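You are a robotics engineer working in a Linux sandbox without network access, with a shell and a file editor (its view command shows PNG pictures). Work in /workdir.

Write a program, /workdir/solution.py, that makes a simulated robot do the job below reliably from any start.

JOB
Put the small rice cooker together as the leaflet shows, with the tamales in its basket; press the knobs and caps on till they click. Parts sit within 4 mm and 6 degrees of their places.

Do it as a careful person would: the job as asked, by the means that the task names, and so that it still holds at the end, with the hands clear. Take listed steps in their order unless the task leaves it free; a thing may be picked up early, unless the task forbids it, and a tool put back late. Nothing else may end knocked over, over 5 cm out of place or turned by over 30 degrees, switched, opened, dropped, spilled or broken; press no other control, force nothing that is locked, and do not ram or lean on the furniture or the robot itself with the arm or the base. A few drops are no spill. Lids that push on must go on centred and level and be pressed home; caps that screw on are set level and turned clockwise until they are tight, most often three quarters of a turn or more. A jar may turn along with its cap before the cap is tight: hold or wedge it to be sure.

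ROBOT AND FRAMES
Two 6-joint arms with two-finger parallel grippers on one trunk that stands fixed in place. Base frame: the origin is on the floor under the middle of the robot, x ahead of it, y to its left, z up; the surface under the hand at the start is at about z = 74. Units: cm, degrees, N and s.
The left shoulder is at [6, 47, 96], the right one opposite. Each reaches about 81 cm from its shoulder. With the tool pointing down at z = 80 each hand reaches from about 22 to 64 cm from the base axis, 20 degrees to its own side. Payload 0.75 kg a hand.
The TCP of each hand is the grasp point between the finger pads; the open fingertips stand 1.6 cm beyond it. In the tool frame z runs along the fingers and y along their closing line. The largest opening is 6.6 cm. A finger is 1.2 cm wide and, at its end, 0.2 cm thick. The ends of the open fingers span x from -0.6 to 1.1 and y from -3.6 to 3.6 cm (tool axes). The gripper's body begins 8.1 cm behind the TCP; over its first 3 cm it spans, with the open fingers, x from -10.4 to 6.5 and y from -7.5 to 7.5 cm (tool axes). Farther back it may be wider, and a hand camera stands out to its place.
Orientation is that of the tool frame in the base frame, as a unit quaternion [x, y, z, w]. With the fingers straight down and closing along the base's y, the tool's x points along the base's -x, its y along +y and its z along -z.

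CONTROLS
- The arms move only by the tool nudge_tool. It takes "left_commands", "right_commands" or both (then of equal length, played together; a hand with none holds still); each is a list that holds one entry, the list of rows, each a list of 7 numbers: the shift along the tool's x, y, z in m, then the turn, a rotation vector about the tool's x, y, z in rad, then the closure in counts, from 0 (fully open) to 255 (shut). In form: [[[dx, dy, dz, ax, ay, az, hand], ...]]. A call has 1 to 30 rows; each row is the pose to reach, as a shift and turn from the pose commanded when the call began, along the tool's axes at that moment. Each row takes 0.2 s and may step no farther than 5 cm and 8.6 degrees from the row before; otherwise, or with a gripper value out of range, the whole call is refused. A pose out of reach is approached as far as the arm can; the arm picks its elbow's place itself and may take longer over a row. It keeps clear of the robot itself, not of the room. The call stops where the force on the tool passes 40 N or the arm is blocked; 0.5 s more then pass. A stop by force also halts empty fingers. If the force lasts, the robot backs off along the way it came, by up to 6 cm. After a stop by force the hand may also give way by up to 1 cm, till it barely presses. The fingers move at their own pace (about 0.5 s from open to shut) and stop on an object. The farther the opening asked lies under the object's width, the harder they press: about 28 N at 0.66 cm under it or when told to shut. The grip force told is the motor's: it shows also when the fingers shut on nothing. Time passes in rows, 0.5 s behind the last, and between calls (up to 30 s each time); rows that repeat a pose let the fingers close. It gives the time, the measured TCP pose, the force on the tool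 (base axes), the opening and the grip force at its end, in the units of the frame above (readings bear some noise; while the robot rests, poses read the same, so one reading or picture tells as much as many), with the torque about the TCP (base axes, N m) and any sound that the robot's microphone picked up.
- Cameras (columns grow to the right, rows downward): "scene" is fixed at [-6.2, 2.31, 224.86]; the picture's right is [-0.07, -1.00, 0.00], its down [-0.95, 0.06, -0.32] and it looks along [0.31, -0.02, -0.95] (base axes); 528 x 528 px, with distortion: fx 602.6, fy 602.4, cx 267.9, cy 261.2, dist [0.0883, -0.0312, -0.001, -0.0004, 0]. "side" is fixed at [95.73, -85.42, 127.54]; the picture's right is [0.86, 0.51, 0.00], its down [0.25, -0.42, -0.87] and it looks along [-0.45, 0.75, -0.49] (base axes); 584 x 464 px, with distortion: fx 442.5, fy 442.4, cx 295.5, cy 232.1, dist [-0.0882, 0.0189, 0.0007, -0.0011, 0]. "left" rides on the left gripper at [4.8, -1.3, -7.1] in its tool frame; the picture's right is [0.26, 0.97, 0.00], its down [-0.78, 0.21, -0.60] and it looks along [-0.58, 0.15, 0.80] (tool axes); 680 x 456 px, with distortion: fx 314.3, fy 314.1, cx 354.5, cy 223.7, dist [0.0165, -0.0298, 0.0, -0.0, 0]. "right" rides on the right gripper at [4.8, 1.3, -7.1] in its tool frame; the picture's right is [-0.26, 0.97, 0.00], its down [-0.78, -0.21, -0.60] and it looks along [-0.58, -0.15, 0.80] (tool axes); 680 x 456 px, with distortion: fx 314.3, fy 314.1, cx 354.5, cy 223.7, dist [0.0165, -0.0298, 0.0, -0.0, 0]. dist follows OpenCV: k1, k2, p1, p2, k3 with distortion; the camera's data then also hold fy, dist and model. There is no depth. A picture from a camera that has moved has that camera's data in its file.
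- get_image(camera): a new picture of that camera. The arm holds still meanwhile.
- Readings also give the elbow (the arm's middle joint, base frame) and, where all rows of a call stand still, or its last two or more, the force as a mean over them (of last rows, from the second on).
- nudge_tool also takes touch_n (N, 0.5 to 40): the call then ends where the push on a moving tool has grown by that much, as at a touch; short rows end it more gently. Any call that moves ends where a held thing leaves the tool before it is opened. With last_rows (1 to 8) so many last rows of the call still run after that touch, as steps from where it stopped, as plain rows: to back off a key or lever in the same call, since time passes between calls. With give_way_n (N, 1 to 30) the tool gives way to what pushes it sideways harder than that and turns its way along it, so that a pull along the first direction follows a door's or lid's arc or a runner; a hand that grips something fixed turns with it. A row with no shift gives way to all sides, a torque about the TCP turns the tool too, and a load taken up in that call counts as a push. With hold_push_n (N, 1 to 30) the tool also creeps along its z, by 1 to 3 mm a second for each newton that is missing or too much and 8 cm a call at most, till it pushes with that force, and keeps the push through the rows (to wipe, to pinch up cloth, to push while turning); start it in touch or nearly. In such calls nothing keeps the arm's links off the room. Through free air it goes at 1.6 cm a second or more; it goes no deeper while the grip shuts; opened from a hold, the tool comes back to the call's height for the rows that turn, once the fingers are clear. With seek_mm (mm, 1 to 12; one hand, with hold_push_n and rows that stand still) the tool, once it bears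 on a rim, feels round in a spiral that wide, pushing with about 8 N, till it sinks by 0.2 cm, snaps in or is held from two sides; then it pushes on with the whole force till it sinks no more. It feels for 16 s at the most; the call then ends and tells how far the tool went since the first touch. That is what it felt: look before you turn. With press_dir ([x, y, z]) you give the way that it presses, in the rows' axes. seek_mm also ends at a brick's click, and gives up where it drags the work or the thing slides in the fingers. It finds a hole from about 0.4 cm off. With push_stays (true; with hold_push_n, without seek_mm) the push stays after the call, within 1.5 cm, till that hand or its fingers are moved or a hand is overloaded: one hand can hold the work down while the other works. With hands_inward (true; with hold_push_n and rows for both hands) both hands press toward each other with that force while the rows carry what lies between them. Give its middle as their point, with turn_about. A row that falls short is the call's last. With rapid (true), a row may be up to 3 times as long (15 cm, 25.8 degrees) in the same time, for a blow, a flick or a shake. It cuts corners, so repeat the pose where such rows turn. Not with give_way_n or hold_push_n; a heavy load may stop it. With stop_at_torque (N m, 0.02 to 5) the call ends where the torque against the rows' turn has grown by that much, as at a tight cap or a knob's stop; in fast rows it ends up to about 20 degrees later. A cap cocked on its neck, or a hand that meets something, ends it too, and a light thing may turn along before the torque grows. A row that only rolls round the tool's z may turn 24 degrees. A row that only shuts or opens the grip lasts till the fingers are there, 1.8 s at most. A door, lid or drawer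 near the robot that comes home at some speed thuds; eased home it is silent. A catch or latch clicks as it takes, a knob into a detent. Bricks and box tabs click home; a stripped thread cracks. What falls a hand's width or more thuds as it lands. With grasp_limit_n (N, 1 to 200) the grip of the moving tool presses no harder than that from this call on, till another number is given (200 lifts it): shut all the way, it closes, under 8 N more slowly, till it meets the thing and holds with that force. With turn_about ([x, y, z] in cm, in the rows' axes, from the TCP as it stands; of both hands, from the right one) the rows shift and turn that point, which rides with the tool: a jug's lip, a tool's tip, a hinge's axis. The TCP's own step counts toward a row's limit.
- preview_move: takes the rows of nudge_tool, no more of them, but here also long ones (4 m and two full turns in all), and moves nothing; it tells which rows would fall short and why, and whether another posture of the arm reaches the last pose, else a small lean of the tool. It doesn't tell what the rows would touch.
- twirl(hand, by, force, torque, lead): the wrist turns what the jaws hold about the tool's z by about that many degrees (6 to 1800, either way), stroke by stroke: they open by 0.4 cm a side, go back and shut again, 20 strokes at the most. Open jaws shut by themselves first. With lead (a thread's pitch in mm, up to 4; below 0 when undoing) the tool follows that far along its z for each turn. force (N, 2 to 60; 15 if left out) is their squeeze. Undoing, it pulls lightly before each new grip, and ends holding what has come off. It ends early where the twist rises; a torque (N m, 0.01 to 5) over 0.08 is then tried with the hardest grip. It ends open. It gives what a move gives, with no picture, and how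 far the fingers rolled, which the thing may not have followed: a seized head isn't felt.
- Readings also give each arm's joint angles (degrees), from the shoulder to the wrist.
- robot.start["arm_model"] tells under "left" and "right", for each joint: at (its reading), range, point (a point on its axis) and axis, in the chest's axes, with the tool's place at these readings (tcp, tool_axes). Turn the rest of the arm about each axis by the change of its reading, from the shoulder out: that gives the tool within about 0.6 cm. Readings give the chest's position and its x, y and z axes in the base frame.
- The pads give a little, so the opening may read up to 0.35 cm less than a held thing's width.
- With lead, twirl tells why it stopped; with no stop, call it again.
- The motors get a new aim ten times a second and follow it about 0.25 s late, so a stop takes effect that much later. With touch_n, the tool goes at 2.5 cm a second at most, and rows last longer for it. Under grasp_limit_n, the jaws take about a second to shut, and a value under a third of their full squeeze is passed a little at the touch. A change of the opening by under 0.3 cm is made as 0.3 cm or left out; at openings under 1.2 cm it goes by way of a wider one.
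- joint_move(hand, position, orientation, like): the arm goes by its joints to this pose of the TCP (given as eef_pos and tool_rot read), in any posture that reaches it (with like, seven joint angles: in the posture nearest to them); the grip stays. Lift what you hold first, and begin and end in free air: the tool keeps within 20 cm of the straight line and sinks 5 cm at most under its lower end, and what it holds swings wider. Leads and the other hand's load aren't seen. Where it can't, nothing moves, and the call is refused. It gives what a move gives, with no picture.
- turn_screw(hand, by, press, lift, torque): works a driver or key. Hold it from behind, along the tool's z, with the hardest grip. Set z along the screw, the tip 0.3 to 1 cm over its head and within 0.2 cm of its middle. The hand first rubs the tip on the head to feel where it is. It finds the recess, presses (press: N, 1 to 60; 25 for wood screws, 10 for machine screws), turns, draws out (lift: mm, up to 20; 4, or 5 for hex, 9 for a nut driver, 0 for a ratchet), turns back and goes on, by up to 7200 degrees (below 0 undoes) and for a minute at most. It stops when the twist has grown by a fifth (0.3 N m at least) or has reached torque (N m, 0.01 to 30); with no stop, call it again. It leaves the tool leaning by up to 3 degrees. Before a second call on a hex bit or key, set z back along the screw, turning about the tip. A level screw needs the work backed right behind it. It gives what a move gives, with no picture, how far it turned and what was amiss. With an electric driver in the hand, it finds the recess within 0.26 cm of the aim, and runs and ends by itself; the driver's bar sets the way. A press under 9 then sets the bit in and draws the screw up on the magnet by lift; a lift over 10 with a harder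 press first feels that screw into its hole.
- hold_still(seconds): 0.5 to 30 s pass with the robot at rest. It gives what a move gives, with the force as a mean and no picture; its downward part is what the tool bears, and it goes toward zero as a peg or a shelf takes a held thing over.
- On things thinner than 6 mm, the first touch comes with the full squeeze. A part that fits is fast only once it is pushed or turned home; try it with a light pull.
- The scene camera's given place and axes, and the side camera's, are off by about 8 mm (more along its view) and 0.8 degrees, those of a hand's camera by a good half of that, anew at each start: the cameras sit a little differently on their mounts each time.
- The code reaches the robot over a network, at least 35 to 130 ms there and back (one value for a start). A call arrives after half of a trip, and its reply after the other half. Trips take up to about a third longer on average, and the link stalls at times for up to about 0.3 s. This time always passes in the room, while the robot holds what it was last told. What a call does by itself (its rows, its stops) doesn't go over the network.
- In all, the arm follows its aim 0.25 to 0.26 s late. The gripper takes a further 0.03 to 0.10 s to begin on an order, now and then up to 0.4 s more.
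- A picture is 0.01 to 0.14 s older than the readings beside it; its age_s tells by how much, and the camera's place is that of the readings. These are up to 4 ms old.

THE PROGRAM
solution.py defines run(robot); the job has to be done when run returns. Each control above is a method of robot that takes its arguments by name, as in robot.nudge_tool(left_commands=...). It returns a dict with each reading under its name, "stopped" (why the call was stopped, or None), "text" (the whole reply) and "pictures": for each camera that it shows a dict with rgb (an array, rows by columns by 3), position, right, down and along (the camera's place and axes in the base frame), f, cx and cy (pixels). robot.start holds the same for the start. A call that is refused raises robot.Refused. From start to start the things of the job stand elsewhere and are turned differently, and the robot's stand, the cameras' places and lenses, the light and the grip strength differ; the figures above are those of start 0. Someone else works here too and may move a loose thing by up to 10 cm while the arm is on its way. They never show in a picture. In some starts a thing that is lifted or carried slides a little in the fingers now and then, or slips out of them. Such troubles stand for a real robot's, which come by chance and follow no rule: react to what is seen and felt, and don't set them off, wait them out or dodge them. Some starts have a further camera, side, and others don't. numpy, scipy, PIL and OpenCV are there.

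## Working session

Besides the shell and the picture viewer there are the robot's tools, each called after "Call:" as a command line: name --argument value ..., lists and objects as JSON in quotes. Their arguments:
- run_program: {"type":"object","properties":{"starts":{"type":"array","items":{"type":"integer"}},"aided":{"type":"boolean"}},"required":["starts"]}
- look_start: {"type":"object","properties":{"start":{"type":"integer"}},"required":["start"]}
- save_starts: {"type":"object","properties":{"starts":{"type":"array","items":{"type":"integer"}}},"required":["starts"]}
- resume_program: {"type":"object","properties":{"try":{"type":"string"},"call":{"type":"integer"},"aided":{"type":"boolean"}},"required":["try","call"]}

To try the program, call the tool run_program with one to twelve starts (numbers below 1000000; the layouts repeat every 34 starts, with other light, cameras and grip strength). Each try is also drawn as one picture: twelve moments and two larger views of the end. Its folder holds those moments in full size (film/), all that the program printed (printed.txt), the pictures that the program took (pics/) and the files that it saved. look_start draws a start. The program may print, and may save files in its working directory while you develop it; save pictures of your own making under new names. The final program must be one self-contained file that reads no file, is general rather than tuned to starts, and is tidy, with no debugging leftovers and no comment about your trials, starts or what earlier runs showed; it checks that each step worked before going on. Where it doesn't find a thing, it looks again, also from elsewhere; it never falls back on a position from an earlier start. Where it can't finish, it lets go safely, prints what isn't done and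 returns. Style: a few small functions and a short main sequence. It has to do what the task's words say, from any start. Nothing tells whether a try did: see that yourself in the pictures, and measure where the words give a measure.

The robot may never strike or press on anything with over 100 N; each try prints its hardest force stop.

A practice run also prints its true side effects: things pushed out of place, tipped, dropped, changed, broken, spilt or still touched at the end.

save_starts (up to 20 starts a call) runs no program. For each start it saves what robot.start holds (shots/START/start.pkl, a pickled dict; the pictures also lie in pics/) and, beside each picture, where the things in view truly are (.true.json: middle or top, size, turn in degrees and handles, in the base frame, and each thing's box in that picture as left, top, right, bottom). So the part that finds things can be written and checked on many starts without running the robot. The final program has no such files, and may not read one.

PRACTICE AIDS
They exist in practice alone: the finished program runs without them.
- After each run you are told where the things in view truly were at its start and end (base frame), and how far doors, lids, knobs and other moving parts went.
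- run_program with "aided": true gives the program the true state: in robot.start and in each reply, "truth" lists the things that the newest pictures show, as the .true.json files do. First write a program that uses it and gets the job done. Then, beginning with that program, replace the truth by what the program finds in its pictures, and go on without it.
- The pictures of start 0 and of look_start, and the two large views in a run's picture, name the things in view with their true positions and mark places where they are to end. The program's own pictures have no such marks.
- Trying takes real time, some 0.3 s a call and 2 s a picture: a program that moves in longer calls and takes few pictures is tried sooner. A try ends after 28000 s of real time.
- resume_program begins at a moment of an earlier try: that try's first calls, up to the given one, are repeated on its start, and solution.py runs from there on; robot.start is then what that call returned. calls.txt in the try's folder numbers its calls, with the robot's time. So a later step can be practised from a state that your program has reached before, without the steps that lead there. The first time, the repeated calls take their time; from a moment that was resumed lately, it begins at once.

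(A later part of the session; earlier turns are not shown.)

```bash
cd /workdir; sed -n 271,520p src/i_job.py
```

```text
        settle(cell, step, arm, variant, eyes)
    goal = seat(cell.things, step)
    x, y, _ = (inv(goal) @ part.pose)[:3, 3] * (step.name in WATCHED)
    part.parent, part.local = None, goal @ upright((x, y, 0), heading((inv(goal) @ part.pose)[:3, 0]))
    cell.attach(part, cell.named(step.base)[0], spread((0.15, 0.15, 0.2), 2) if not step.click else spread(0.05, 0.5))
    part.clicked, part.placings = step.click, part.placings + 1
    let_go(arm)
    if step.name in BIG:
        watch(cell, arm)
    inspect(cell, part, eyes)


def let_go(arm):
    hold, arm.held = HOLDS[arm.held.name], None
    arm.set_fingers(hold.width + hold.room)
    arm.move(arm.tool.pose @ frame(-BACK_OFF * EZ))


def set_down(cell, arm, target):
    """Puts the held part on the table."""
    part = arm.held
    cell.travel(arm, arm.solve(tool_goal(arm, target, 4.5 if part.name == "body" else HOVER)))
    with contextlib.suppress(Trouble):
        examine(cell, arm, [cell.view(arm)])
    with contextlib.suppress(Trouble):
        arm.move(tool_goal(arm, target, 0.8))
        for _ in range(3):
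            if arm.lag(tool_goal(arm, target))[2] > 0.15:
                arm.move(tool_goal(arm, target, -0.1), 0.2)
        if part.name == "body":
            arm.push(0)
    cell.put(part, twisted(target, twist_between(target, part.pose) * [1, 1, 0, 0, 0, 1]))
    cell.lost |= {part} & set(cell.named("body"))
    let_go(arm)


def free_hand(cell, arm):
    """Puts down what the hand holds and takes it out from among the things."""
    arm.set_fingers(0 if arm.held else max(arm.opening, 1))
    if holding(arm):
        part, grasp = arm.held, np.array([arm.grasp, inv(arm.held.pose) @ arm.tool.pose])
        rest = min(cell.rests(part), key=lambda rest: grasp_costs(
            arm, part.name, rest, grasp, HOVER, cell.others(part)).clip(0, 50).sum())
        if cell.clearance(arm, arm.q[None])[0] < 0.5:
            arm.move(shifted(arm.tool.pose, 3 * EZ))
        set_down(cell, arm, rest)
    elif arm.held:
        part = arm.held
        below = part.step and misfit(part, seat(cell.things, part.step))[0] < 2
        part.parent, part.local = None, seat(cell.things, part.step) if below else upright((*part.pose[:2, 3], TABLE))
        cell.attach(part, cell.named(part.step.base)[0] if below else None, spread(0.3, 3))
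        let_go(arm)
    elif cell.clearance(arm, arm.q[None])[0] < 1:
        with contextlib.suppress(Trouble):
            arm.move(arm.tool.pose @ frame(-BACK_OFF * EZ))


def recover(cell):
    """After trouble: frees the hands and finds what was lost sight of, on the cooker or on the table."""
    for arm in cell.arms:
        free_hand(cell, arm)
    for thing in sorted(cell.lost, key=lambda thing: (thing.name != "body", thing.name)):
        if not ((thing.parent or thing.name == "body") and thing in cell.things and see_again(cell, thing)):
            cell.search(thing)


def see_again(cell, thing):
    """Looks from both sides for the body, or a part on it, near where it is believed to be."""
    for arm in cell.arms:
        watch(cell, arm)
    views = [cell.view(arm) for arm in cell.arms]
    cell.refresh(views)
    cell.belief.doubt(thing, spread(0.7, 4), 1)
    share = cell.track(views, thing)
    check("inspect", cell, thing, share, views)  # DBG
    if share > (FAIR if thing.parent else SURE):
        cell.lost.discard(thing)
    return thing not in cell.lost


# ---------------------------------------------------------------- what to do next

# A part and its move, how far to lift it first, and whether it is engaged in its seat already.
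Errand = namedtuple("Errand", "part move lift engaged")
AWKWARD = 9.0


def lift_of(part):
    return part.step.clear + 1 if part.parent else 4.5 if part.name in ("paddle", "body") else 2.0


def loose_parts(cell):
    return [thing for thing in cell.things if thing.parent is None and thing.name not in ("body", *FIXTURES)]


def awkwardness(pose):
    """How badly the body stands for the arms; up to 1 will do."""
    x, y = pose[..., 0, 3], pose[..., 1, 3]
    askew = wrap(heading(pose[..., :3, 0]) + 90 - 2 * y - 8 * np.sign(y))
    return np.max([(np.hypot(x - 6, 47 - np.abs(y)) - 57) / 9.5, (48 - x) / 12, np.abs(y) / 14, np.abs(askew) / 60], 0)


def strands(cell, pose, crowded=False):
    """Whether the finished cooker, in this pose, would keep the arms from a part that they could take up else."""
    def cost(part, things):
        crowd = [thing for thing in cell.others(part) if crowded and thing.name != "body"]
        return np.min(first_costs(cell.arms, part, lift_of(part), things + crowd))

    cooker = [Thing("body", pose)] + [Thing(step.name, pose @ ideal(step)) for step in STEPS if step.name in BIG]
    return any(cost(part, cooker) > 4 > cost(part, []) for part in loose_parts(cell)
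               if np.linalg.norm(part.pose[:3, 3] - pose[:3, 3]) < 24)


def bring_round(cell):
    """An errand that stands the empty body better, if it is too far, faces away or shuts a part off; else None."""
    body = cell.named("body")[0]
    now, others = awkwardness(body.pose), cell.others(body)
    if body.placings > 4 or any(thing.parent for thing in others) or now < 1 and not strands(cell, body.pose):
        return None
    places = table_grid(1.5, body.pose[:2, 3] - 10.5, body.pose[:2, 3] + 11).reshape(-1, 1, 3) - 0.2 * EZ
    poses = upright(places, heading(body.pose[:3, 0]) + np.arange(0, 360, 15)).reshape(-1, 4, 4)
    on_table = apply(poses, body.shape.corners)[..., 0].min(1) > cell.bounds[0, 0] - 3
    poses = poses[on_table & (awkwardness(poses) < max(now - 0.2, 0.88))]
    room, mat = room_for("body", poses, others), cell.on_mat(apply(poses, body.shape.corners * [0.9, 0.9, 0])).any(1)
    costs = awkwardness(poses) + 0.3 * mat - 0.1 * room + 0.02 * np.linalg.norm(poses[:, :3, 3] - body.pose[:3, 3], axis=1)
    first = first_costs(cell.arms, body, lift_of(body), others)
    for i in sorted(np.flatnonzero(room > 1.2), key=costs.item)[:150]:
        move = best_move(cell.arms, "body", grasps("body")[0], first, [(shifted(poses[i], 0.2 * mat[i] * EZ), 0)], 5, others)
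        if move.cost < 3 and (awkwardness(poses[i]) > 1 or not (strands(cell, poses[i]) or strands(cell, poses[i], True))):
            body.placings += 1
            return Errand(body, move._replace(final=False), lift_of(body), False)
    body.placings = np.inf


def onward(cell, step, part, things, rests):
    """The next errand for a part on its way to its seat."""
    goal = seat(cell.things, step)
    engaged = bool(part.parent) and part.name in WATCHED and np.all(misfit(part, goal) < (1, 0.3, 8, 20))
    lift = 0.2 if engaged else lift_of(part)
    targets = [(goal @ pose, cost) for pose, cost in variants(step)
               if not engaged or angle((goal @ pose)[:3, 0], part.pose[:3, 0]) < 25]
    move = plan(cell.arms, part, lift, targets, 0.5 if engaged else step.clear + HOVER, things, [] if engaged else rests)
    return Errand(part, move, lift, engaged)


def make_room(cell, step, errand):
    """An errand that takes a loose thing out of the way of this one, if that helps; else this one."""
    part, places = errand.part, np.array([errand.part.pose[:3, 3], seat(cell.things, step)[:3, 3], (cell.bounds[0, 0] + 4, 0, TABLE)])
    near = sorted((thing.shape.distance(apply(inv(thing.pose), places)).min(), i, thing)
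                  for i, thing in enumerate(loose_parts(cell)) if thing is not part)
    for *_, blocker in near[:6]:
        things = [thing for thing in cell.others(part) if thing is not blocker]
        freed = onward(cell, step, part, things, cell.rests(part)[:60])
        if freed.move.cost < min(AWKWARD, errand.move.cost - 2):
            arm, grasp = freed.move.arm, freed.move.grasp[None]
            targets = [(rest, 0.003 * i) for i, rest in enumerate(cell.rests(blocker, blocker.pose[:2, 3])) if sum(
                grasp_costs(arm, part.name, pose, grasp, rise, [Thing(blocker.name, rest, shape=blocker.shape)])[0]
                for pose, rise in ((part.pose, freed.lift), (freed.move.target, HOVER))) < freed.move.cost + 0.2]
            first = first_costs(cell.arms, blocker, lift_of(blocker), cell.others(blocker))
            move = best_move(cell.arms, blocker.name, grasps(blocker.name)[0], first, targets, HOVER, cell.others(blocker))
            if move.cost < AWKWARD:
                return Errand(blocker, move._replace(final=False), lift_of(blocker), False)
    return errand


def next_errand(cell, step):
    """What to take up next, and where to put it, to get on with the step."""
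    parts = [part for part in cell.things if part.step is step] or [part for part in cell.named(step.name) if not part.step]
    for name, found in (("body", cell.named("body")), (step.name, parts)):
        if not found:
            cell.lost = {Thing(name, upright((50, 0, TABLE)))}
            raise Trouble(f"the {name} has not been seen yet")
    if errand := bring_round(cell):
        return errand
    errands = [onward(cell, step, part, cell.others(part), []) for part in parts]
    errand = min(errands, key=lambda errand: errand.move.cost)
    if errand.move.cost > 5 - 2 * (step.name != "tamale") and not errand.engaged:
        errands = [onward(cell, step, part, cell.others(part), cell.rests(part)) for part in parts]
        errand = min(errands, key=lambda errand: errand.move.cost)
    errand = make_room(cell, step, errand) if errand.move.cost > AWKWARD and not errand.engaged else errand
    if errand.move.arm is None:
        cell.lost.add(errand.part)
        errand.part.placings += 2
        raise Trouble(f"no arm can take the {step.name} to its place")
    return errand


def advance(cell, step):
    """Runs one errand toward getting the step done."""
    part, move, lift, engaged = next_errand(cell, step)
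    part.step, variant = step if move.final else part.step, inv(seat(cell.things, step)) @ move.target
    note("plan", part.name, move.arm.name, round(move.cost, 2), move.final or (move.target[:2, 3].round(), heading(move.target[:3, 0]).round()), "engaged" * int(engaged), "tilt", angle(move.grasp[:3, 2], -EZ).round(), "lean", angle(variant[:3, 2], EZ).round(), variant[2, 3].round(1), move.grasp[0, 3].round(1))  # DBG
    part.failures.append(move)
    pick(cell, part, move, lift)
    if move.final:
        place(cell, step, move.arm, variant, engaged)
    else:
        set_down(cell, move.arm, move.target)
    part.failures.pop()


def pending(cell, strict=False):
    """The steps that are not done. A part that is nearly right is corrected a few times, unless it is covered."""
    done = {part.step: part for part in cell.things if part.step and part.parent}
    top = max((i for i, step in enumerate(STEPS) if step in done and step.name in (*BIG, "lid knob")), default=0)

    def allowed(i, part):
        if strict or i < top:
            return 1 if strict else np.inf
        laden = any(other.parent is part for other in cell.things)
        return 2.5 if part.placings > 4 else 1.3 if laden else 0.62 + 0.1 * part.placings

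    return [step for i, step in enumerate(STEPS)
            if step not in done or done[step] in cell.lost or fault(cell.things, done[step]) > allowed(i, done[step])]


def assemble(cell):
    """Works through the steps, with as many errands and fresh attempts as each takes."""
    attempts, troubled = Counter(), False
    while steps := pending(cell):
        attempts[steps[0]] += 1
        if attempts[steps[0]] > 18:
            raise Trouble(f"the {steps[0].name} could not be put in its place")
        try:
            recover(cell) if troubled or cell.lost else advance(cell, steps[0])
            troubled = False
            checkpoint(cell)  # DBG
        except Trouble as trouble:
            note("TROUBLE", trouble)  # DBG
            troubled = True
```

```bash
cd /workdir; ls -la runs/016_start7 | head -30; cat runs/016_start7/printed.txt | head -50; tail -5 runs/016_start7/calls.txt; cat dev/lg.sh dev/tr.py dev/p3.py dev/s6.py; ls runs | tail -20
```

```text
total 1200
drwxr-xr-x  4 agent agent    4096 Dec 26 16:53 .
drwxr-xr-x 58 agent agent    4096 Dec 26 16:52 ..
-rw-r--r--  1 agent agent     750 Jan  1  1970 calls.txt
drwxr-xr-x  2 agent agent    4096 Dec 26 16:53 film
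-rw-r--r--  1 agent agent 1100192 Jan  1  1970 film.png
drwxr-xr-x  2 agent agent    4096 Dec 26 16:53 pics
-rw-r--r--  1 agent agent     128 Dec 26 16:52 printed.txt
-rw-r--r--  1 agent agent   99119 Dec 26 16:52 solution.py
[5] find leaflet 0.82
[5] find body 0.71
[5] find basket 0.61
[5] find pot 0.58
[5] find outer lid 0.78
[5] find inner lid 0.53
33 55.9 s nudge_tool
34 56.0 s get_image
35 59.4 s nudge_tool
36 59.4 s get_image
37 62.0 s nudge_tool
#!/bin/bash
# lg.sh run from to
grep -v '^$' runs/$1/printed.txt | awk -v a=$2 -v b=$3 '{n=substr($1,2,length($1)-2)+0; if(n>=a&&n<=b)print}' | sed -E 's/ +/ /g; s/\[ /[/g; s/ \]/]/g' | cut -c1-${4:-170}
"""tr.py run a b [name]: raw readings per call"""
import sys,pickle,numpy as np
np.set_printoptions(precision=1,suppress=True,linewidth=200)
log=pickle.load(open('/workdir/runs/%s/log.pkl'%sys.argv[1],'rb')); nm=sys.argv[4:] 
for i in range(int(sys.argv[2]),int(sys.argv[3])+1):
    n,k,o,t=log[i]
    tr=' '.join('%s y%d T%d z%s'%(x['centre'],x['yaw'],x['tilt'],x['foot_top_z']) for x in o.get('truth') or [] if any(m in x['name'] for m in nm))
    if n!='nudge_tool': print(i,n,k,tr); continue
    h='left' if 'left_commands' in k else 'right'
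    print(i,h,len(k[h+'_commands'][0]),'t%.0f'%o['t'],np.array(o[h+'_eef_pos']),'F',np.array(o[h+'_contact_force']),'op',o[h+'_opening'],(o['stopped'] or '')[:60],o.get('heard') or '',tr)
"""offline: plans and routes on the true layouts, with an ideal arm"""
from p1 import *
import sol
sol.note=lambda *a:None
sol.check=sol.checkpoint=lambda *a:None
def ideal_cell(i):
    c=Cell(R); c.things=things_of(i)
    for t in c.things:
        if t.tilt>45:
            st=stances(t.name)[1]; t.local=upright((*t.raw['centre'][:2],t.raw['foot_top_z'][0]),LIE.get((i,t.name),0))@st.pose
    c.things.append(Thing('leaflet',frame((max(67,c.named('body')[0].pose[0,3]+18),22,74),turn(EY,28.6))))
    for n in KINDS:
        while n not in FIXTURES and len(c.named(n))<1+2*(n=='tamale'): print(i,'missing',n); c.things.append(Thing(n,upright((30,-50+5*len(c.things)%100,74))))
    taken=np.vstack([apply(t.pose,t.shape.corners)[:,:2] for t in c.things]); c.bounds=np.array([taken.min(0),taken.max(0)]).clip((24,-58),(72,58))
    c.mats=np.zeros(table_grid(1).shape[:2],bool)
    for a in c.arms:
        a.joints.read=spot(a,*REST); a.reply=dict(a.reply)
        def go(path,pace=1,a=a): a.joints.read=path[-1]; a.n=getattr(a,'n',0)+1
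        def fingers(o,a=a,**k): a.reply[a.name+'_opening']=o if o>0 else HOLDS[c.want].width
        a.go=go; a.set_fingers=fingers; a.push=lambda f,a=a:setattr(a,'clicked',True)
    c.view=lambda *a:None; c.track=lambda *a:.7; c.refresh=lambda *a:None; c.search=lambda t:c.lost.discard(t)
    return c
LIE={(14,'paddle'):-105,(27,'paddle'):-109,(26,'paddle'):-116,(15,'paddle'):-52,(32,'paddle'):8,(25,'float valve'):-21}
sol.see_cooker=lambda *a:None
def sim(i):
    c=ideal_cell(i); out=[]; t0=time.time()
    def pk(cell,part,m,lift):
        c.want=part.name; out.append('%s:%s%.1f%s'%(part.name[:2]+part.name[-1],m.arm.name[0].upper(),m.cost,'' if m.final else '>(%d,%d,%d)'%(*m.target[:2,3],heading(m.target[:3,0])))); PICK(cell,part,m,lift)
    sol.pick=pk; sol.note=lambda *a:out.append('(%s)'%a[1]) if a[0]=='TROUBLE' else None
    try: assemble(c)
    except Trouble as e: out.append('FAIL')
    out=[o for k,o in enumerate(out) if o not in out[:k]]
    print(i,c.named('body')[0].pose[:2,3].round(),' '.join(o for o in out if not(o[-1].isdigit() and float(o.split(':')[1][1:])<2.5+2.5*(o[:2]=='ta'))),'%.0fs'%(time.time()-t0),flush=True)
PICK=sol.pick
if __name__=='__main__':
    for i in sys.argv[1:]: sim(int(i))
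"""replays whole surveys and prints what is off: s6.py runs"""
from r2 import *
import os
for run in sys.argv[1:]:
    log=load_log('/workdir/runs/%s/log.pkl'%run); r=Replay(log); sol.STATE['robot']=r; N=[]; sol.note=lambda *a:N.append(a)
    c=Cell(r); t0=time.time(); c.survey(); T=all_truth(log[:r.i+1]); off=c.named('body')[0].pose[:3,3]-[t for t in T if t.name=='body'][0].pose[:3,3]; bad=[]
    for x in T:
        if x.name in KINDS:
            m=[(np.linalg.norm(apply(t.pose,EZ*(KINDS[t.name].height/2 if t.name!='inner lid' else 2.6))-off-x.raw['centre']),t) for t in c.named(x.name)]
            e,t=min(m,key=lambda z:z[0],default=(99,None))
            if x.name!='body' and (e>(1.2 if x.name=='outer lid' else .8) or abs(angle(t.pose[:3,2],EZ)-x.tilt)>4): bad.append('%s e%.1f T%s/%d'%(x.name,e,t and angle(t.pose[:3,2],EZ).round(),x.tilt))
    L=c.named('leaflet')
    print(run,'leaf',N[0][2],'mean %.3f'%np.mean([a[2] for a in N]),[(a[1],float(a[2])) for a in N if a[2]<.45],bad,'%.0fs'%(time.time()-t0),flush=True)
014_start52
014_start53
014_start55
014_start57
015_start14
015_start20
015_start25
015_start4
015_start6
015_start7
016_start10
016_start12
016_start15
016_start17
016_start2
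016_start27
016_start28
016_start32
016_start38
016_start7
```

```bash
cat /sys/fs/cgroup/memory.events 2>/dev/null; cat /sys/fs/cgroup/memory.max /sys/fs/cgroup/memory.peak 2>/dev/null; dmesg 2>/dev/null | tail -20; free -m; cd /workdir; cat dev/r2.py dev/p1.py dev/p5.py
```

```text
               total        used        free      shared  buff/cache   available
Mem:            3984         351        2870          13         998        3633
Swap:              0           0           0
"""replays from a checkpoint with the logged replies: r2.py run ck ; hooks can be set"""
from p5 import *
def replay(run,ck,until=10**9,hook=None):
    log=load_log('/workdir/runs/%s/log.pkl'%run); r=Replay(log); r.i=int(ck); r.log=log[:r.i+1]; sol.STATE['robot']=r
    c=restore('/workdir/runs/%s/ck_%s.pkl'%(run,ck),r)[0]; sol.STATE['base']=0; sol.checkpoint=lambda *a:None
    return c,r,log
def truth_at(log,k):
    T={}
    for n,kk,o,t in log[:k+1]:
        now={}
        for x in o.get('truth') or []: now.setdefault(x['name'],[]).append(x)
        T.update(now)
    return truth_things([x for v in T.values() for x in v if NAMES.get(x['name'],x['name']) in SHAPES])
"""reachability of the seats"""
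from off import *
sys.path.insert(0,'..'); import os; os.chdir('..'); from truths import load
import pickle
def things_of(i):
    T=truth_things(load(i))
    return T
start=pickle.load(open('shots/0/start.pkl','rb'))
class R: start=start
b=Belief(); arms=[Arm(R,b,h) for h in('left','right')]
zp=3.6; zb=zp+8.66; zi=zb+4.28; zo=zi+.2
SEATS=[('timer knob',(-2.6,-12.9,4.04),0,.9),('button cap',(2.6,-12.9,4.04),0,.9),('pot',(0,0,zp+.5),0,7.5),('basket',(0,0,zb),0,.8),
('tamale',(0,0,zb+1),0,4),('tamale',(0,4.26,zb+1),0,4),('tamale',(0,-4.26,zb+1),0,4),('inner lid',(0,0,zi),0,.8),('outer lid',(0,0,zo),0,5),('float valve',(-5.5,0,zo+1.18),0,1.3),('vent cap',(5.5,0,zo+2.4),0,1.2),('lid knob',(0,0,zi+4.2),0,1),
('paddle holder',(9.3,-8.4,3.95),0,4.5),('drip cup',(-9.3,-8.4,5.22),0,3.2),('paddle',(9.3,-8.4,4.2),48,6)]
if __name__=='__main__':
  for i in range(34):
    T=things_of(i); body=[t for t in T if t.name=='body'][0]; world=[body]; out=[]
    for n,p,yaw,depth in SEATS:
        goal=body.pose@upright(p,yaw); G=grasps(n); s=''
        for a in arms:
            c=grasp_costs(a,n,goal,goal@G,depth+1.2,world); ok=np.isfinite(c)
            s+=a.name[0].upper()+'%d'%np.degrees(np.arccos(-G[ok,2,2].min())).round() if ok.any() else '-'
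        out.append(n[:2]+n[-1]+':'+s); world.append(Thing(n,goal))
    print(i,body.pose[:2,3].round(),' '.join(out),flush=True)
"""why a plan fails, from a checkpoint: p5.py run ck name"""
from off import *
import sol
def load_ck(run,ck):
    log=load_log('/workdir/runs/%s/log.pkl'%run); r=Stub(log); r.log=[0]; sol.STATE['robot']=r
    return restore('/workdir/runs/%s/ck_%s.pkl'%(run,ck),r)[0],log
def why(c,part):
    name=part.name; G,_=grasps(name); print(name,part.pose[:3,3])
    for a in c.arms:
        T=part.pose@G; ok=np.isfinite(strain(a.solve(T))+strain(a.solve(shifted(T,2*EZ))))&(T[:,2,2]<-.2)
        if not ok.any(): print('  ',a.name,'no IK'); continue
        cen,r=a.balls(a.solve(T[ok]),HOLDS[name].width+HOLDS[name].room); r-=.2*(r<.3); fl=min(lowest(name,part.pose),74.4)
        g=np.array([gaps(cen,r,[],fl)]+[gaps(cen,r,[t],0) for t in c.things]); b=g.min(0).argmax()
        print('  ',a.name,ok.sum(),'best',g[:,b].min().round(2),(['room']+[t.name for t in c.things])[g[:,b].argmin()],'az',heading(T[ok][b,:3,2]).round(),'tilt',angle(T[ok][b,:3,2],-EZ).round(),'direct',np.isfinite(grasp_costs(a,name,part.pose,G,2,c.others(part))).sum())
if __name__=='__main__':
    c,log=load_ck(sys.argv[1],sys.argv[2]); step=STEPS[int(sys.argv[2])]
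    for t in c.things: print(t.name,t.pose[:3,3].round(1),angle(t.pose[:3,2],EZ).round(),end='; ')
    print()
    for p in c.named(step.name):
        if p.parent is None: why(c,p)
    G,_=grasps(step.name)
    for a in c.arms: print('place',a.name,min((x+grasp_costs(a,step.name,seat(c.things,step)@v,G,step.clear+HOVER,c.things)).min() for v,x in variants(step)))
```

```bash
cd /workdir; dev/lg.sh 016_start15 465 601 200; dev/lg.sh 016_start32 440 900 200
```

```text
[465] cooker body 0.59 128
[465] cooker outer lid 0.64 59
[465] placed drip cup 0.68/0.41 off [-0.02 0.08 0.01] t0.1 y0.0 | err [0.09 0.04 -0.09] T0 z5.2
[465] final drip cup 0.23 off [-0.01 0.09 0.] t0.0 y0.0 | err [0.09 0.06 -0.09] T0 z5.2
[465] checkpoint 465 t=716
[465] TROUBLE no arm can take the paddle to its place
[474] search paddle 2 0.5
[474] checkpoint 474 t=736
[474] TROUBLE no arm can take the paddle to its place
[480] search paddle 2 0.3
[484] search paddle 4 0.45
[484] checkpoint 484 t=756
[484] TROUBLE no arm can take the paddle to its place
[490] search paddle 2 0.48
[490] checkpoint 490 t=770
[490] TROUBLE no arm can take the paddle to its place
[496] search paddle 2 0.48
[496] checkpoint 496 t=784
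[496] plan paddle right 8.37 (array([39., -24.]), np.float64(30.0)) tilt 120.0 lean 90.0 -3.0 0.0
[499] pick paddle 0.56/0.23 | err [0.07 -0.17 0.37] T90 dy-0
[503] pick paddle 0.57/0.14 | err [0.06 -0.18 0.32] T90 dy-0
[507] grip 1.62 25.3 [0.02 0.11 0.02]
[510] held paddle 0.39/0.17 | err [-0.07 -0.11 0.28] T90 dy1 hand [0.01 0.12 0.06] [-0.8 0.6 -1.1]
[513] held paddle 0.45/0.56 | err [-0.16 0.02 -0.06] T89 dy2 hand [0.06 0.13 0.19] [-1.9 -0.7 -1.5]
[517] checkpoint 517 t=822
[517] plan paddle right 2.99 True tilt 65.0 lean 0.0 0.0 0.0
[521] pick paddle 0.69/0.09 | err [0. -0.11 -0.14] T90 dy-0
[525] pick paddle 0.71/0.07 | err [0.08 -0.15 -0.16] T90 dy-0
[527] TROUBLE the right arm was stopped: stopped in row 5 (right hand): the force on the tool passed its limit at 41 N (the readings are from after the stop); the commanded pose is now the measured on
[536] search paddle 2 0.62
[536] checkpoint 536 t=854
[536] plan paddle right 2.93 True tilt 55.0 lean 0.0 -0.0 0.2
[539] pick paddle 0.70/0.00 | err [0.01 -0.13 -0.15] T90 dy0
[543] pick paddle 0.73/0.00 | err [0.01 -0.11 -0.14] T90 dy0
[545] TROUBLE the right arm was stopped: stopped in row 2 (right hand): the force on the tool passed its limit at 40 N (the readings are from after the stop); the commanded pose is now the measured on
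[554] search paddle 2 0.64
[554] checkpoint 554 t=883
[554] plan paddle right 3.56 True tilt 55.0 lean 0.0 0.0 -0.1
[557] pick paddle 0.75/0.16 | err [0.02 -0.06 -0.13] T90 dy-0
[560] TROUBLE the right arm was stopped: stopped in row 2 (right hand): the force on the tool passed its limit at 43 N (the readings are from after the stop); the commanded pose is now the measured on
[569] search paddle 2 0.6
[569] checkpoint 569 t=912
[569] plan paddle right 4.96 True tilt 75.0 lean 0.0 0.0 0.3
[572] pick paddle 0.70/0.36 | err [0.07 -0.1 -0.17] T90 dy-0
[576] pick paddle 0.69/0.00 | err [0.04 -0.11 -0.17] T90 dy-0
[580] grip 1.62 25.4 [0.05 0.44 0.12]
[583] held paddle 0.29/0.21 | err [1.01 1.34 3.29] T91 dy2 hand [-0.64 0.66 0.77] [0.4 2.8 -4.1]
[583] TROUBLE the paddle has slipped
[595] search paddle 2 0.62
[595] checkpoint 595 t=952
[595] plan paddle right 5.11 True tilt 55.0 lean 0.0 0.0 -0.1
[598] pick paddle 0.75/0.31 | err [0. 0.05 -0.16] T90 dy-1
[601] TROUBLE the right arm was stopped: stopped in row 2 (right hand): the force on the tool passed its limit at 50 N (the readings are from after the stop); the commanded pose is now the measured on
[442] pick paddle 0.63/0.52 | err [-0.1 -0. -0.51] T90 dy-0
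[446] pick paddle 0.67/0.35 | err [-0.03 -0.01 -0.25] T90 dy-1
[450] grip 1.63 25.4 [0.34 -1.4 0.25]
[453] held paddle 0.55/0.46 | err [0.02 -0.09 -0.27] T90 dy-1 hand [0.03 -0.03 -0.05] [-0.2 -1.2 0.6]
[457] held paddle 0.55/0.05 | err [0.09 0.04 -0.22] T90 dy-0 hand [0.04 -0.03 -0.06] [-0.1 -1.1 0.6]
[461] checkpoint 461 t=759
[461] plan paddle right 4.26 True tilt 55.0 lean 0.0 0.0 0.0
[465] pick paddle 0.57/0.35 | err [0.08 0.07 -0.27] T90 dy-1
[469] pick paddle 0.51/0.43 | err [0.01 0.02 -0.19] T90 dy-1
[471] TROUBLE the right arm was stopped: stopped in row 4 (right hand): the force on the tool passed its limit at 42 N (the readings are from after the stop); the commanded pose is now the measured on
[480] search paddle 2 0.63
[480] checkpoint 480 t=794
[480] plan paddle right 3.32 True tilt 60.0 lean 0.0 0.0 -0.1
[483] pick paddle 0.70/0.37 | err [-0.11 -0.08 -0.16] T90 dy-0
[485] TROUBLE the right arm was stopped: stopped in row 5 (right hand): the force on the tool passed its limit at 40 N (the readings are from after the stop); the commanded pose is now the measured on
[494] search paddle 2 0.64
[494] checkpoint 494 t=824
[494] plan paddle right 3.24 True tilt 60.0 lean 0.0 0.0 0.2
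[497] pick paddle 0.69/0.00 | err [-0.08 -0.13 -0.1] T90 dy-0
[501] pick paddle 0.68/0.02 | err [-0.1 -0.13 -0.1] T90 dy-0
[505] grip 1.63 25.6 [-0.01 0.54 0.14]
[508] held paddle 0.38/0.05 | err [-0.03 -0.05 -0.14] T90 dy-1 hand [0.45 -0.02 0.36] [-0.2 1.3 0.4]
[514] cooker body 0.69 232
[514] cooker outer lid 0.74 139
[514] cooker paddle holder 0.66 85
[514] held paddle 0.37/0.19 | err [-0.03 0.03 -0.08] T1 dy27 hand [0.56 0.01 0.22] [0.2 2.2 0.6]
[514] over paddle 0.00/0.19 off [-0.59 -0.33 8.] t1.8 y0.3 | err [-0.07 0.03 -0.11] T1 dy27 z8.5 hand [0.56 0.01 0.22] [0.2 2.2 0.6]
[517] cooker body 0.7 232
[517] cooker outer lid 0.74 139
[517] cooker paddle holder 0.66 84
[517] held paddle 0.36/0.18 | err [-0.01 0.03 -0.01] T1 dy27 hand [0.56 0.01 0.21] [0.1 2.6 0.4]
[517] over paddle 0.00/0.18 off [0.22 -0.03 7.36] t0.4 y0.1 | err [-0.06 0.05 -0.04] T1 dy27 z7.8 hand [0.56 0.01 0.21] [0.1 2.6 0.4]
[520] peck [-0.04 0.05 5.] of 5.65 F 2.5 [1.0, 1.4, 4.3]
[521] down paddle 0.00 off [0.15 0.02 -0.03] t0.2 y0.3 hand [0.56 0.01 0.21] [0.1 2.6 0.4]
[523] cooker body 0.7 227
[523] cooker outer lid 0.75 140
[523] cooker paddle holder 0.61 72
[523] held paddle 0.31/0.23 | err [0.32 0. -0.14] T1 dy27 hand [0.66 -0.2 0.11] [-2. 1.8 3.6]
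[523] over paddle 0.00/0.23 off [-0.16 0.09 -0.06] t4.1 y0.1 | err [0.29 0.12 -0.18] T1 dy27 z0.5 hand [0.66 -0.2 0.11] [-2. 1.8 3.6]
[527] cooker body 0.68 228
[527] cooker outer lid 0.75 140
[527] cooker paddle holder 0.54 72
[527] held paddle 0.38/0.24 | err [0.31 0.02 -0.15] T4 dy27 hand [0.66 -0.14 0.11] [-1.8 1.8 4.]
[527] over paddle 0.00/0.24 off [-0.06 0.16 0.3] t0.7 y0.2 | err [0.31 0.17 -0.1] T4 dy27 z0.7 hand [0.66 -0.14 0.11] [-1.8 1.8 4.]
[531] cooker body 0.7 228
[531] cooker outer lid 0.75 140
[531] cooker paddle holder 0.56 64
[531] placed paddle 0.35/0.41 off [-0.1 0.1 -0.1] t0.7 y0.7 | err [-0.05 0.06 -0.2] T0 dy27 z0.5
[531] final paddle 0.24 off [-0.1 0.08 -0.11] t0.7 y0.8 | err [-0.04 0.04 -0.21] T0 dy27 z0.5
[531] checkpoint 531 t=881
```

```bash
cd /workdir; python dev/tr.py 016_start15 517 528 paddle | cut -c1-260; python dev/tr.py 016_start32 461 472 "rice paddle" | cut -c1-260;  python dev/tr.py 016_start32 497 508 "rice paddle" | cut -c1-260; ls runs/016_start32 runs/016_start15 | grep -E 'd(4[4-9]|5)' | tr '\n' ' '
```

```text
517 right 8 t822 [ 41.5 -27.7  81.1] F [ 0.9 -2.2 -4.8] op 3.42   [39.6, -13.8, 80.9] y-176 T0 z[77.9, 84.0] [42.9, -31.0, 75.3] y28 T90 z[73.9, 76.6]
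518 right 2 t823 [ 41.6 -27.6  81.2] F [-1.7 -1.8 -3.8] op 4.82   [39.6, -13.8, 80.9] y-176 T0 z[77.9, 84.0] [42.9, -31.0, 75.3] y28 T90 z[73.9, 76.6]
519 right 2 t824 [ 41.5 -27.7  84.1] F [-1.  -1.4 -4.8] op 4.82   [39.6, -13.8, 80.9] y-176 T0 z[77.9, 84.0] [42.9, -31.0, 75.3] y28 T90 z[73.9, 76.6]
520 right 30 t831 [ 43.8 -32.5  80.5] F [-7.7 -1.2  1.7] op 4.82   [39.6, -13.8, 80.9] y-176 T0 z[77.9, 84.0] [42.9, -31.0, 75.3] y28 T90 z[73.9, 76.6]
521 get_image {'camera': 'right'} [39.6, -13.8, 80.9] y-176 T0 z[77.9, 84.0] [42.9, -31.0, 75.3] y28 T90 z[73.9, 76.6]
522 right 8 t833 [ 42.4 -30.6  76.3] F [ 4.5 -5.  16.6] op 4.88   [39.6, -13.8, 80.9] y-176 T0 z[77.9, 84.0] [42.9, -31.0, 75.3] y28 T90 z[73.9, 76.6]
523 right 2 t834 [ 42.4 -30.6  76.3] F [ 6.1 -2.4  9. ] op 4.86   [39.6, -13.8, 80.9] y-176 T0 z[77.9, 84.0] [42.9, -31.0, 75.3] y28 T90 z[73.9, 76.6]
524 right 2 t835 [ 42.4 -30.6  76.3] F [-4.7 -8.  27.6] op 4.84   [39.6, -13.8, 80.9] y-176 T0 z[77.9, 84.0] [42.9, -31.0, 75.3] y28 T90 z[73.9, 76.6]
525 get_image {'camera': 'right'} [39.6, -13.8, 80.9] y-176 T0 z[77.9, 84.0] [42.9, -31.0, 75.3] y28 T90 z[73.9, 76.6]
526 right 5 t837 [ 42.3 -30.6  76.4] F [ 1.8 -7.  15.7] op 4.91   [39.6, -13.8, 80.9] y-176 T0 z[77.9, 84.0] [42.9, -31.0, 75.3] y28 T90 z[73.9, 76.6]
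527 right 5 t839 [ 42.3 -30.6  76.4] F [-2.  -2.8  9.1] op 4.88 stopped in row 5 (right hand): the force on the tool passed   [39.6, -13.8, 80.9] y-176 T0 z[77.9, 84.0] [42.9, -31.0, 75.3] y28 T90 z[73.9, 76.6]
528 left 2 t840 [ 21.6  27.9 106.3] F [ 0.2 -0.5 -0.6] op 5.44   [39.6, -13.8, 80.9] y-176 T0 z[77.9, 84.0] [42.9, -31.0, 75.3] y28 T90 z[73.9, 76.6]
461 right 8 t759 [ 44.8 -30.8  80.5] F [-0.3 -0.5 -5.2] op 3.43   [46.2, -34.4, 75.3] y-150 T90 z[73.8, 76.7]
462 right 2 t764 [ 44.9 -30.7  80.7] F [ 3.8  2.6 -4.1] op 4.83   [46.2, -34.4, 75.3] y-150 T90 z[73.8, 76.7]
463 right 28 t770 [ 48.4 -37.3  82.9] F [-10.6   0.2   1.3] op 4.83   [46.2, -34.4, 75.3] y-150 T90 z[73.8, 76.7]
464 right 2 t771 [ 48.5 -37.   80.2] F [ 3.  -0.3  2.9] op 4.83   [46.2, -34.4, 75.3] y-150 T90 z[73.8, 76.7]
465 get_image {'camera': 'right'} [46.2, -34.4, 75.3] y-150 T90 z[73.8, 76.7]
466 right 7 t773 [ 46.8 -35.4  76. ] F [ 5.7 -7.9 19.9] op 4.9   [46.2, -34.4, 75.3] y-150 T90 z[73.8, 76.7]
467 right 2 t774 [ 46.8 -35.4  76. ] F [  2.  -10.4  25.4] op 4.9   [46.2, -34.4, 75.3] y-150 T90 z[73.8, 76.7]
468 right 2 t775 [ 46.8 -35.3  76. ] F [  1.9 -14.3  35.1] op 4.93   [46.2, -34.4, 75.3] y-150 T90 z[73.8, 76.7]
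469 get_image {'camera': 'right'} [46.2, -34.4, 75.3] y-150 T90 z[73.8, 76.7]
470 right 6 t777 [ 46.7 -35.2  76.2] F [ -1.  -15.9  25.8] op 4.96   [46.3, -34.3, 75.3] y-150 T90 z[73.8, 76.7]
471 right 5 t778 [ 46.6 -35.2  76.2] F [-0.5 -2.2  7.6] op 4.86 stopped in row 4 (right hand): the force on the tool passed   [46.3, -34.3, 75.3] y-150 T90 z[73.8, 76.7]
472 left 2 t780 [ 22.   28.4 106. ] F [0.8 1.  0.2] op 5.37   [46.3, -34.3, 75.3] y-150 T90 z[73.8, 76.7]
497 get_image {'camera': 'right'} [46.3, -34.3, 75.3] y-150 T90 z[73.8, 76.7]
498 right 7 t836 [ 46.7 -34.5  76. ] F [ 6.6 -3.   9.9] op 4.73   [46.3, -34.3, 75.3] y-150 T90 z[73.8, 76.7]
499 right 2 t837 [ 46.7 -34.5  76. ] F [ 7.7 -1.7 13.3] op 4.73   [46.3, -34.3, 75.3] y-150 T90 z[73.8, 76.7]
500 right 2 t838 [ 46.7 -34.5  76. ] F [ 5.7 -4.3 14.5] op 4.79   [46.3, -34.3, 75.3] y-150 T90 z[73.8, 76.7]
501 get_image {'camera': 'right'} [46.3, -34.3, 75.3] y-150 T90 z[73.8, 76.7]
502 right 2 t839 [ 46.7 -34.5  76. ] F [-3.  -6.3 15.4] op 4.76   [46.3, -34.3, 75.3] y-150 T90 z[73.8, 76.7]
503 right 2 t840 [ 46.7 -34.5  76. ] F [ 7.6 -9.  20.9] op 4.73   [46.3, -34.3, 75.3] y-150 T90 z[73.8, 76.7]
504 right 2 t841 [ 46.7 -34.5  76. ] F [ 1.9 -8.7 21.9] op 4.76   [46.3, -34.3, 75.3] y-150 T90 z[73.8, 76.7]
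505 right 2 t842 [ 46.5 -33.8  75.9] F [ 6.7 -1.9 16.5] op 1.63   [46.2, -33.6, 75.3] y-151 T90 z[73.8, 76.7]
506 right 8 t845 [ 45.5 -33.7  78.9] F [-0.9  0.1 -5.4] op 1.63   [45.2, -33.5, 78.2] y-149 T90 z[76.7, 79.8]
507 right 5 t846 [ 46.4 -33.8  80.4] F [-1.4  0.1 -4.8] op 1.63   [46.1, -33.6, 79.7] y-150 T90 z[78.2, 81.2]
508 get_image {'camera': 'right'} [46.1, -33.6, 79.7] y-150 T90 z[78.2, 81.2]
d442_placed.jpg d445_pick.jpg d448_pick.jpg d452_held.jpg d456_held.jpg d456_over.jpg d458_held.jpg d458_over.jpg d465_placed.jpg d499_pick.jpg d503_pick.jpg d510_held.jpg d513_held.jpg d521_pick.jpg d525_pick.jpg d539_pick.jpg d543_pick.jpg d557_pick.jpg d572_pick.jpg d576_pick.jpg d583_held.jpg d598_pick.jpg d442_pick.jpg d446_pick.jpg d453_held.jpg d457_held.jpg d465_pick.jpg d469_pick.jpg d483_pick.jpg d497_pick.jpg d501_pick.jpg d508_held.jpg d514_held.jpg d514_over.jpg d517_held.jpg d517_over.jpg d523_held.jpg d523_over.jpg d527_held.jpg d527_over.jpg d531_placed.jpg 
```

```bash
cd /workdir; dev/lg.sh 015_start6 37 90 150 | grep -v find; python dev/tr.py 015_start6 38 62 body | cut -c1-200; echo; dev/lg.sh 016_start17 37 70 150 | grep -v find; python dev/tr.py 016_start17 38 60 body | cut -c1-220
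```

```text
[37] checkpoint 37 t=64
[37] plan body left 0.26 (array([49., 4.]), np.float64(-47.0)) tilt 40.0 lean 0.0 -3.9 5.2
[40] pick body 0.72/0.40 | err [0. 0. 0.] T0 dy0
[42] pick body 0.61/0.35 | err [0. 0. 0.] T0 dy0
[43] grip 1.43 32.8 [-0.03 0.19 -0.21]
[45] held body 0.36/0.09 | err [0. 0. 0.] T2 dy0 hand [0. 0.16 0.04] [-0.2 -0. -0.1]
[46] TROUBLE the left arm was stopped: stopped in row 4 (left hand): the force on the tool passed its limit at 40 N (the readings are from after the s
[50] held body 0.26/0.09 | err [0. 0. 0.] T1 dy0 hand [0.03 0.11 0.04] [0.1 -0.7 -0.4]
[51] TROUBLE the left arm was stopped: stopped in row 2 (left hand): the arm was blocked; the commanded pose is now the measured one
[55] held body 0.40/0.15 | err [0. 0. 0.] T6 dy0 hand [0.12 0.14 0.09] [-2.2 -1.9 3.1]
[61] checkpoint 61 t=126
[61] plan body left 0.09 (array([47., 7.]), np.float64(-40.0)) tilt 25.0 lean 0.0 -4.0 -7.3
[65] pick body 0.72/0.43 | err [0. 0. 0.] T0 dy0
[68] pick body 0.69/0.30 | err [0. 0. 0.] T0 dy0
[69] grip 1.49 33.1 [0.02 -0.05 -0.05]
[71] held body 0.62/0.28 | err [0. 0. 0.] T2 dy0 hand [-0.01 -0.04 -0.05] [1. -1.7 -0.9]
[74] held body 0.52/0.27 | err [0. 0. 0.] T8 dy0 hand [0.07 -0.09 0.22] [9.3 -2.6 -4.2]
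[85] inspect body 0.73/0.42 | err [0. 0. 0.] T0 dy0
[85] checkpoint 85 t=165
[85] plan timer knob right 0.0 True tilt 20.0 lean 0.0 -0.0 0.0
[89] pick timer knob 0.43/0.49 | err [-0. 0.03 -0.04] T0
38 left 2 t86 [ 21.9  27.8 106. ] F [-0.1  0.4  0.1] op 4.4   [51.2, 4.1, 79.7] y93 T0 z[74.0, 85.5]
39 left 18 t90 [39.5  7.1 88. ] F [-5.8 12.2 -0.7] op 4.4   [51.2, 4.1, 79.7] y93 T0 z[74.0, 85.5]
40 get_image {'camera': 'left'} [51.2, 4.1, 79.7] y93 T0 z[74.0, 85.5]
41 left 10 t93 [41.2  9.5 84. ] F [ 1.4 -2.6  2.6] op 4.4   [51.2, 4.1, 79.7] y93 T0 z[74.0, 85.5]
42 get_image {'camera': 'left'} [51.2, 4.1, 79.7] y93 T0 z[74.0, 85.5]
43 left 2 t95 [41.2  9.7 84. ] F [-4.5  4.8  4.7] op 1.43   [50.9, 3.9, 79.7] y91 T0 z[74.0, 85.5]
44 left 7 t97 [41.2  9.8 84.8] F [  3.5  -2.6 -13.1] op 1.42   [50.6, 4.0, 80.2] y90 T2 z[73.8, 86.6]
45 get_image {'camera': 'left'} [50.6, 4.0, 80.2] y90 T2 z[73.8, 86.6]
46 left 8 t102 [40.  10.4 85.1] F [-8.1  8.4 -1.8] op 1.42 stopped in row 4 (left hand): the force on the tool passed i  [49.5, 5.0, 80.3] y91 T4 z[73.5, 87.1]
47 left 2 t103 [40.  10.4 85.1] F [-6.4  7.  -1.9] op 1.42   [49.5, 4.9, 80.3] y91 T4 z[73.5, 87.1]
48 left 7 t106 [40.2 10.6 86.2] F [  2.   -1.8 -13.2] op 1.42   [49.4, 5.1, 80.8] y89 T7 z[73.1, 88.6]
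49 left 8 t108 [42.9 15.2 84.2] F [ 15.1 -18.8 -17.9] op 1.42   [48.6, 4.9, 79.9] y59 T1 z[73.9, 85.8]
50 get_image {'camera': 'left'} [48.6, 4.9, 79.9] y59 T1 z[73.9, 85.8]
51 left 2 t110 [43.3 15.2 84.2] F [ 1.   1.1 -4.9] op 1.42 stopped in row 2 (left hand): the arm was blocked; the comma  [48.7, 4.8, 79.8] y58 T0 z[73.9, 85.7]
52 left 2 t111 [43.3 15.2 84.2] F [-1.6  0.8 -3.1] op 1.42   [48.7, 4.8, 79.8] y58 T0 z[73.9, 85.7]
53 left 6 t114 [42.9 15.5 85.4] F [  1.9  -0.9 -13.4] op 1.4   [48.2, 5.3, 80.4] y57 T4 z[73.5, 87.3]
54 left 2 t115 [43.1 15.7 86. ] F [  7.8  -9.8 -13.3] op 1.46   [48.1, 5.5, 80.7] y56 T6 z[73.4, 88.0]
55 get_image {'camera': 'left'} [48.1, 5.5, 80.7] y56 T6 z[73.4, 88.0]
56 left 6 t118 [43.3 15.6 85.2] F [  4.4  -7.  -12.9] op 1.54   [48.4, 5.1, 80.3] y56 T3 z[73.7, 86.8]
57 left 7 t120 [43.4 15.5 84.9] F [-1.6  0.9 -3.4] op 1.55   [48.6, 4.9, 80.1] y57 T2 z[73.8, 86.4]
58 left 5 t121 [43.3 15.6 84.3] F [-7.4  7.1 -4. ] op 1.48   [48.6, 4.9, 79.8] y57 T0 z[74.0, 85.7]
59 left 2 t122 [43.5 15.4 84.5] F [-3.1  3.5  0.5] op 3.58   [48.6, 4.9, 79.7] y57 T0 z[74.0, 85.5]
60 left 8 t125 [40.6 14.3 88.8] F [ 4.  -5.7 -3.4] op 3.58   [48.6, 4.9, 79.7] y57 T0 z[74.0, 85.5]
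61 right 2 t126 [ 22.  -27.9 106.1] F [ 0.6  0.2 -0.4] op 6.6   [48.6, 4.9, 79.7] y57 T0 z[74.0, 85.5]
62 left 2 t130 [40.5 14.3 88.9] F [ 5.6 -7.  -2.6] op 4.38   [48.6, 4.9, 79.7] y57 T0 z[74.0, 85.5]

[37] checkpoint 37 t=60
[37] plan body left 0.97 (array([50., 5.]), np.float64(-74.0)) tilt 30.0 lean 0.0 -3.9 -8.4
[40] pick body 0.71/0.46 | err [0. 0. 0.] T0 dy0
[43] pick body 0.69/0.39 | err [0. 0. 0.] T0 dy0
[44] grip 1.4 28.1 [-0.09 0.04 -0.26]
[48] held body 0.64/0.35 | err [0. 0. 0.] T8 dy0 hand [0.08 -0.07 0.08] [5.1 2.2 -7.9]
[49] TROUBLE the left arm was stopped: stopped in row 2 (left hand): the force on the tool passed its limit at 40 N (the readings are from after the s
[52] TROUBLE the left arm was stopped: stopped in row 5 (left hand): the force on the tool passed its limit at 40 N (the readings are from after the s
[55] TROUBLE the left arm was stopped: stopped in row 5 (left hand): the force on the tool passed its limit at 40 N (the readings are from after the s
[58] TROUBLE the left arm was stopped: stopped in row 5 (left hand): the force on the tool passed its limit at 40 N (the readings are from after the s
[61] TROUBLE the left arm was stopped: stopped in row 5 (left hand): the force on the tool passed its limit at 40 N (the readings are from after the s
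[64] TROUBLE the left arm was stopped: stopped in row 7 (left hand): the arm was blocked; the commanded pose is now the measured one
[67] TROUBLE the left arm was stopped: stopped in row 5 (left hand): the arm was blocked; the commanded pose is now the measured one
[70] TROUBLE the left arm was stopped: stopped in row 5 (left hand): the arm was blocked; the commanded pose is now the measured one
38 left 2 t83 [ 22.1  27.8 106.1] F [-0.9  0.4 -0.6] op 4.41   [50.4, 9.3, 79.7] y91 T0 z[74.0, 85.5]
39 left 14 t86 [46.4  0.5 89.1] F [-8.3 13.2 -0.2] op 4.41   [50.4, 9.3, 79.7] y91 T0 z[74.0, 85.5]
40 get_image {'camera': 'left'} [50.4, 9.3, 79.7] y91 T0 z[74.0, 85.5]
41 left 7 t88 [49.2  0.9 85.1] F [-7.8 11.9  1.7] op 4.41   [50.4, 9.3, 79.7] y91 T0 z[74.0, 85.5]
42 left 2 t89 [49.   0.7 84.8] F [ 2.8 -3.   3. ] op 4.41   [50.4, 9.3, 79.7] y91 T0 z[74.0, 85.5]
43 get_image {'camera': 'left'} [50.4, 9.3, 79.7] y91 T0 z[74.0, 85.5]
44 left 2 t91 [48.9  0.8 84.7] F [-7.7 14.   1.6] op 1.4   [50.2, 9.3, 79.8] y93 T0 z[74.0, 85.5]
45 left 5 t92 [49.   0.8 84.7] F [-0.8  2.8 -2.3] op 1.4   [50.2, 9.3, 79.7] y93 T0 z[74.0, 85.5]
46 left 9 t95 [48.6  0.9 86.9] F [  4.8  -7.4 -18. ] op 1.57   [49.1, 8.8, 80.7] y97 T8 z[73.1, 88.4]
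47 left 5 t96 [48.9  0.8 88.6] F [  8.7 -13.5 -18.4] op 1.61   [49.6, 8.6, 82.4] y96 T8 z[74.8, 90.1]
48 get_image {'camera': 'left'} [49.6, 8.6, 82.4] y96 T8 z[74.8, 90.1]
49 left 7 t100 [48.4  0.9 87.6] F [-12.7  17.7 -11. ] op 1.61 stopped in row 2 (left hand): the force on the tool passed i  [48.8, 8.7, 81.4] y97 T8 z[73.5, 89.3]
50 left 2 t101 [48.4  0.9 87.5] F [-12.6  17.8 -10.7] op 1.61   [48.8, 8.7, 81.3] y97 T8 z[73.4, 89.2]
51 left 9 t105 [48.3  1.  89.3] F [-12.6  17.7 -12.2] op 1.65   [48.6, 8.8, 83.1] y97 T9 z[75.0, 91.1]
52 left 9 t106 [46.9  0.4 85.3] F [-11.5  15.   -6.2] op 1.57 stopped in row 5 (left hand): the force on the tool passed i  [48.7, 8.6, 80.0] y88 T2 z[73.9, 86.2]
53 left 2 t107 [46.9  0.4 85.3] F [-10.3  15.1  -5.7] op 1.57   [48.7, 8.6, 80.0] y88 T2 z[73.9, 86.1]
54 left 7 t110 [46.8  0.4 87.6] F [ -6.7  10.4 -12.7] op 1.68   [48.4, 8.6, 81.9] y90 T4 z[75.1, 88.6]
55 left 8 t112 [45.7  0.3 84.8] F [-9.6 12.6 -6.1] op 1.61 stopped in row 5 (left hand): the force on the tool passed i  [48.5, 8.5, 79.8] y81 T0 z[74.0, 85.5]
56 left 2 t113 [45.7  0.2 84.8] F [-9.9 13.7 -5.2] op 1.61   [48.5, 8.5, 79.7] y81 T0 z[74.0, 85.5]
57 left 7 t116 [45.5  0.6 85.7] F [ -2.5   3.4 -14.3] op 1.65   [47.9, 8.8, 80.4] y83 T2 z[74.2, 86.6]
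58 left 7 t118 [44.4  0.6 84.9] F [-6.7 11.5 -5.8] op 1.65 stopped in row 5 (left hand): the force on the tool passed i  [48.2, 8.5, 79.8] y74 T0 z[74.0, 85.5]
59 left 2 t119 [44.5  0.6 84.9] F [-9.3 14.5 -4.6] op 1.65   [48.2, 8.5, 79.7] y74 T0 z[74.0, 85.5]
60 left 7 t122 [44.3  0.9 85.7] F [  0.8  -1.5 -14.8] op 1.65   [47.6, 8.9, 80.6] y76 T2 z[74.4, 86.8]
```

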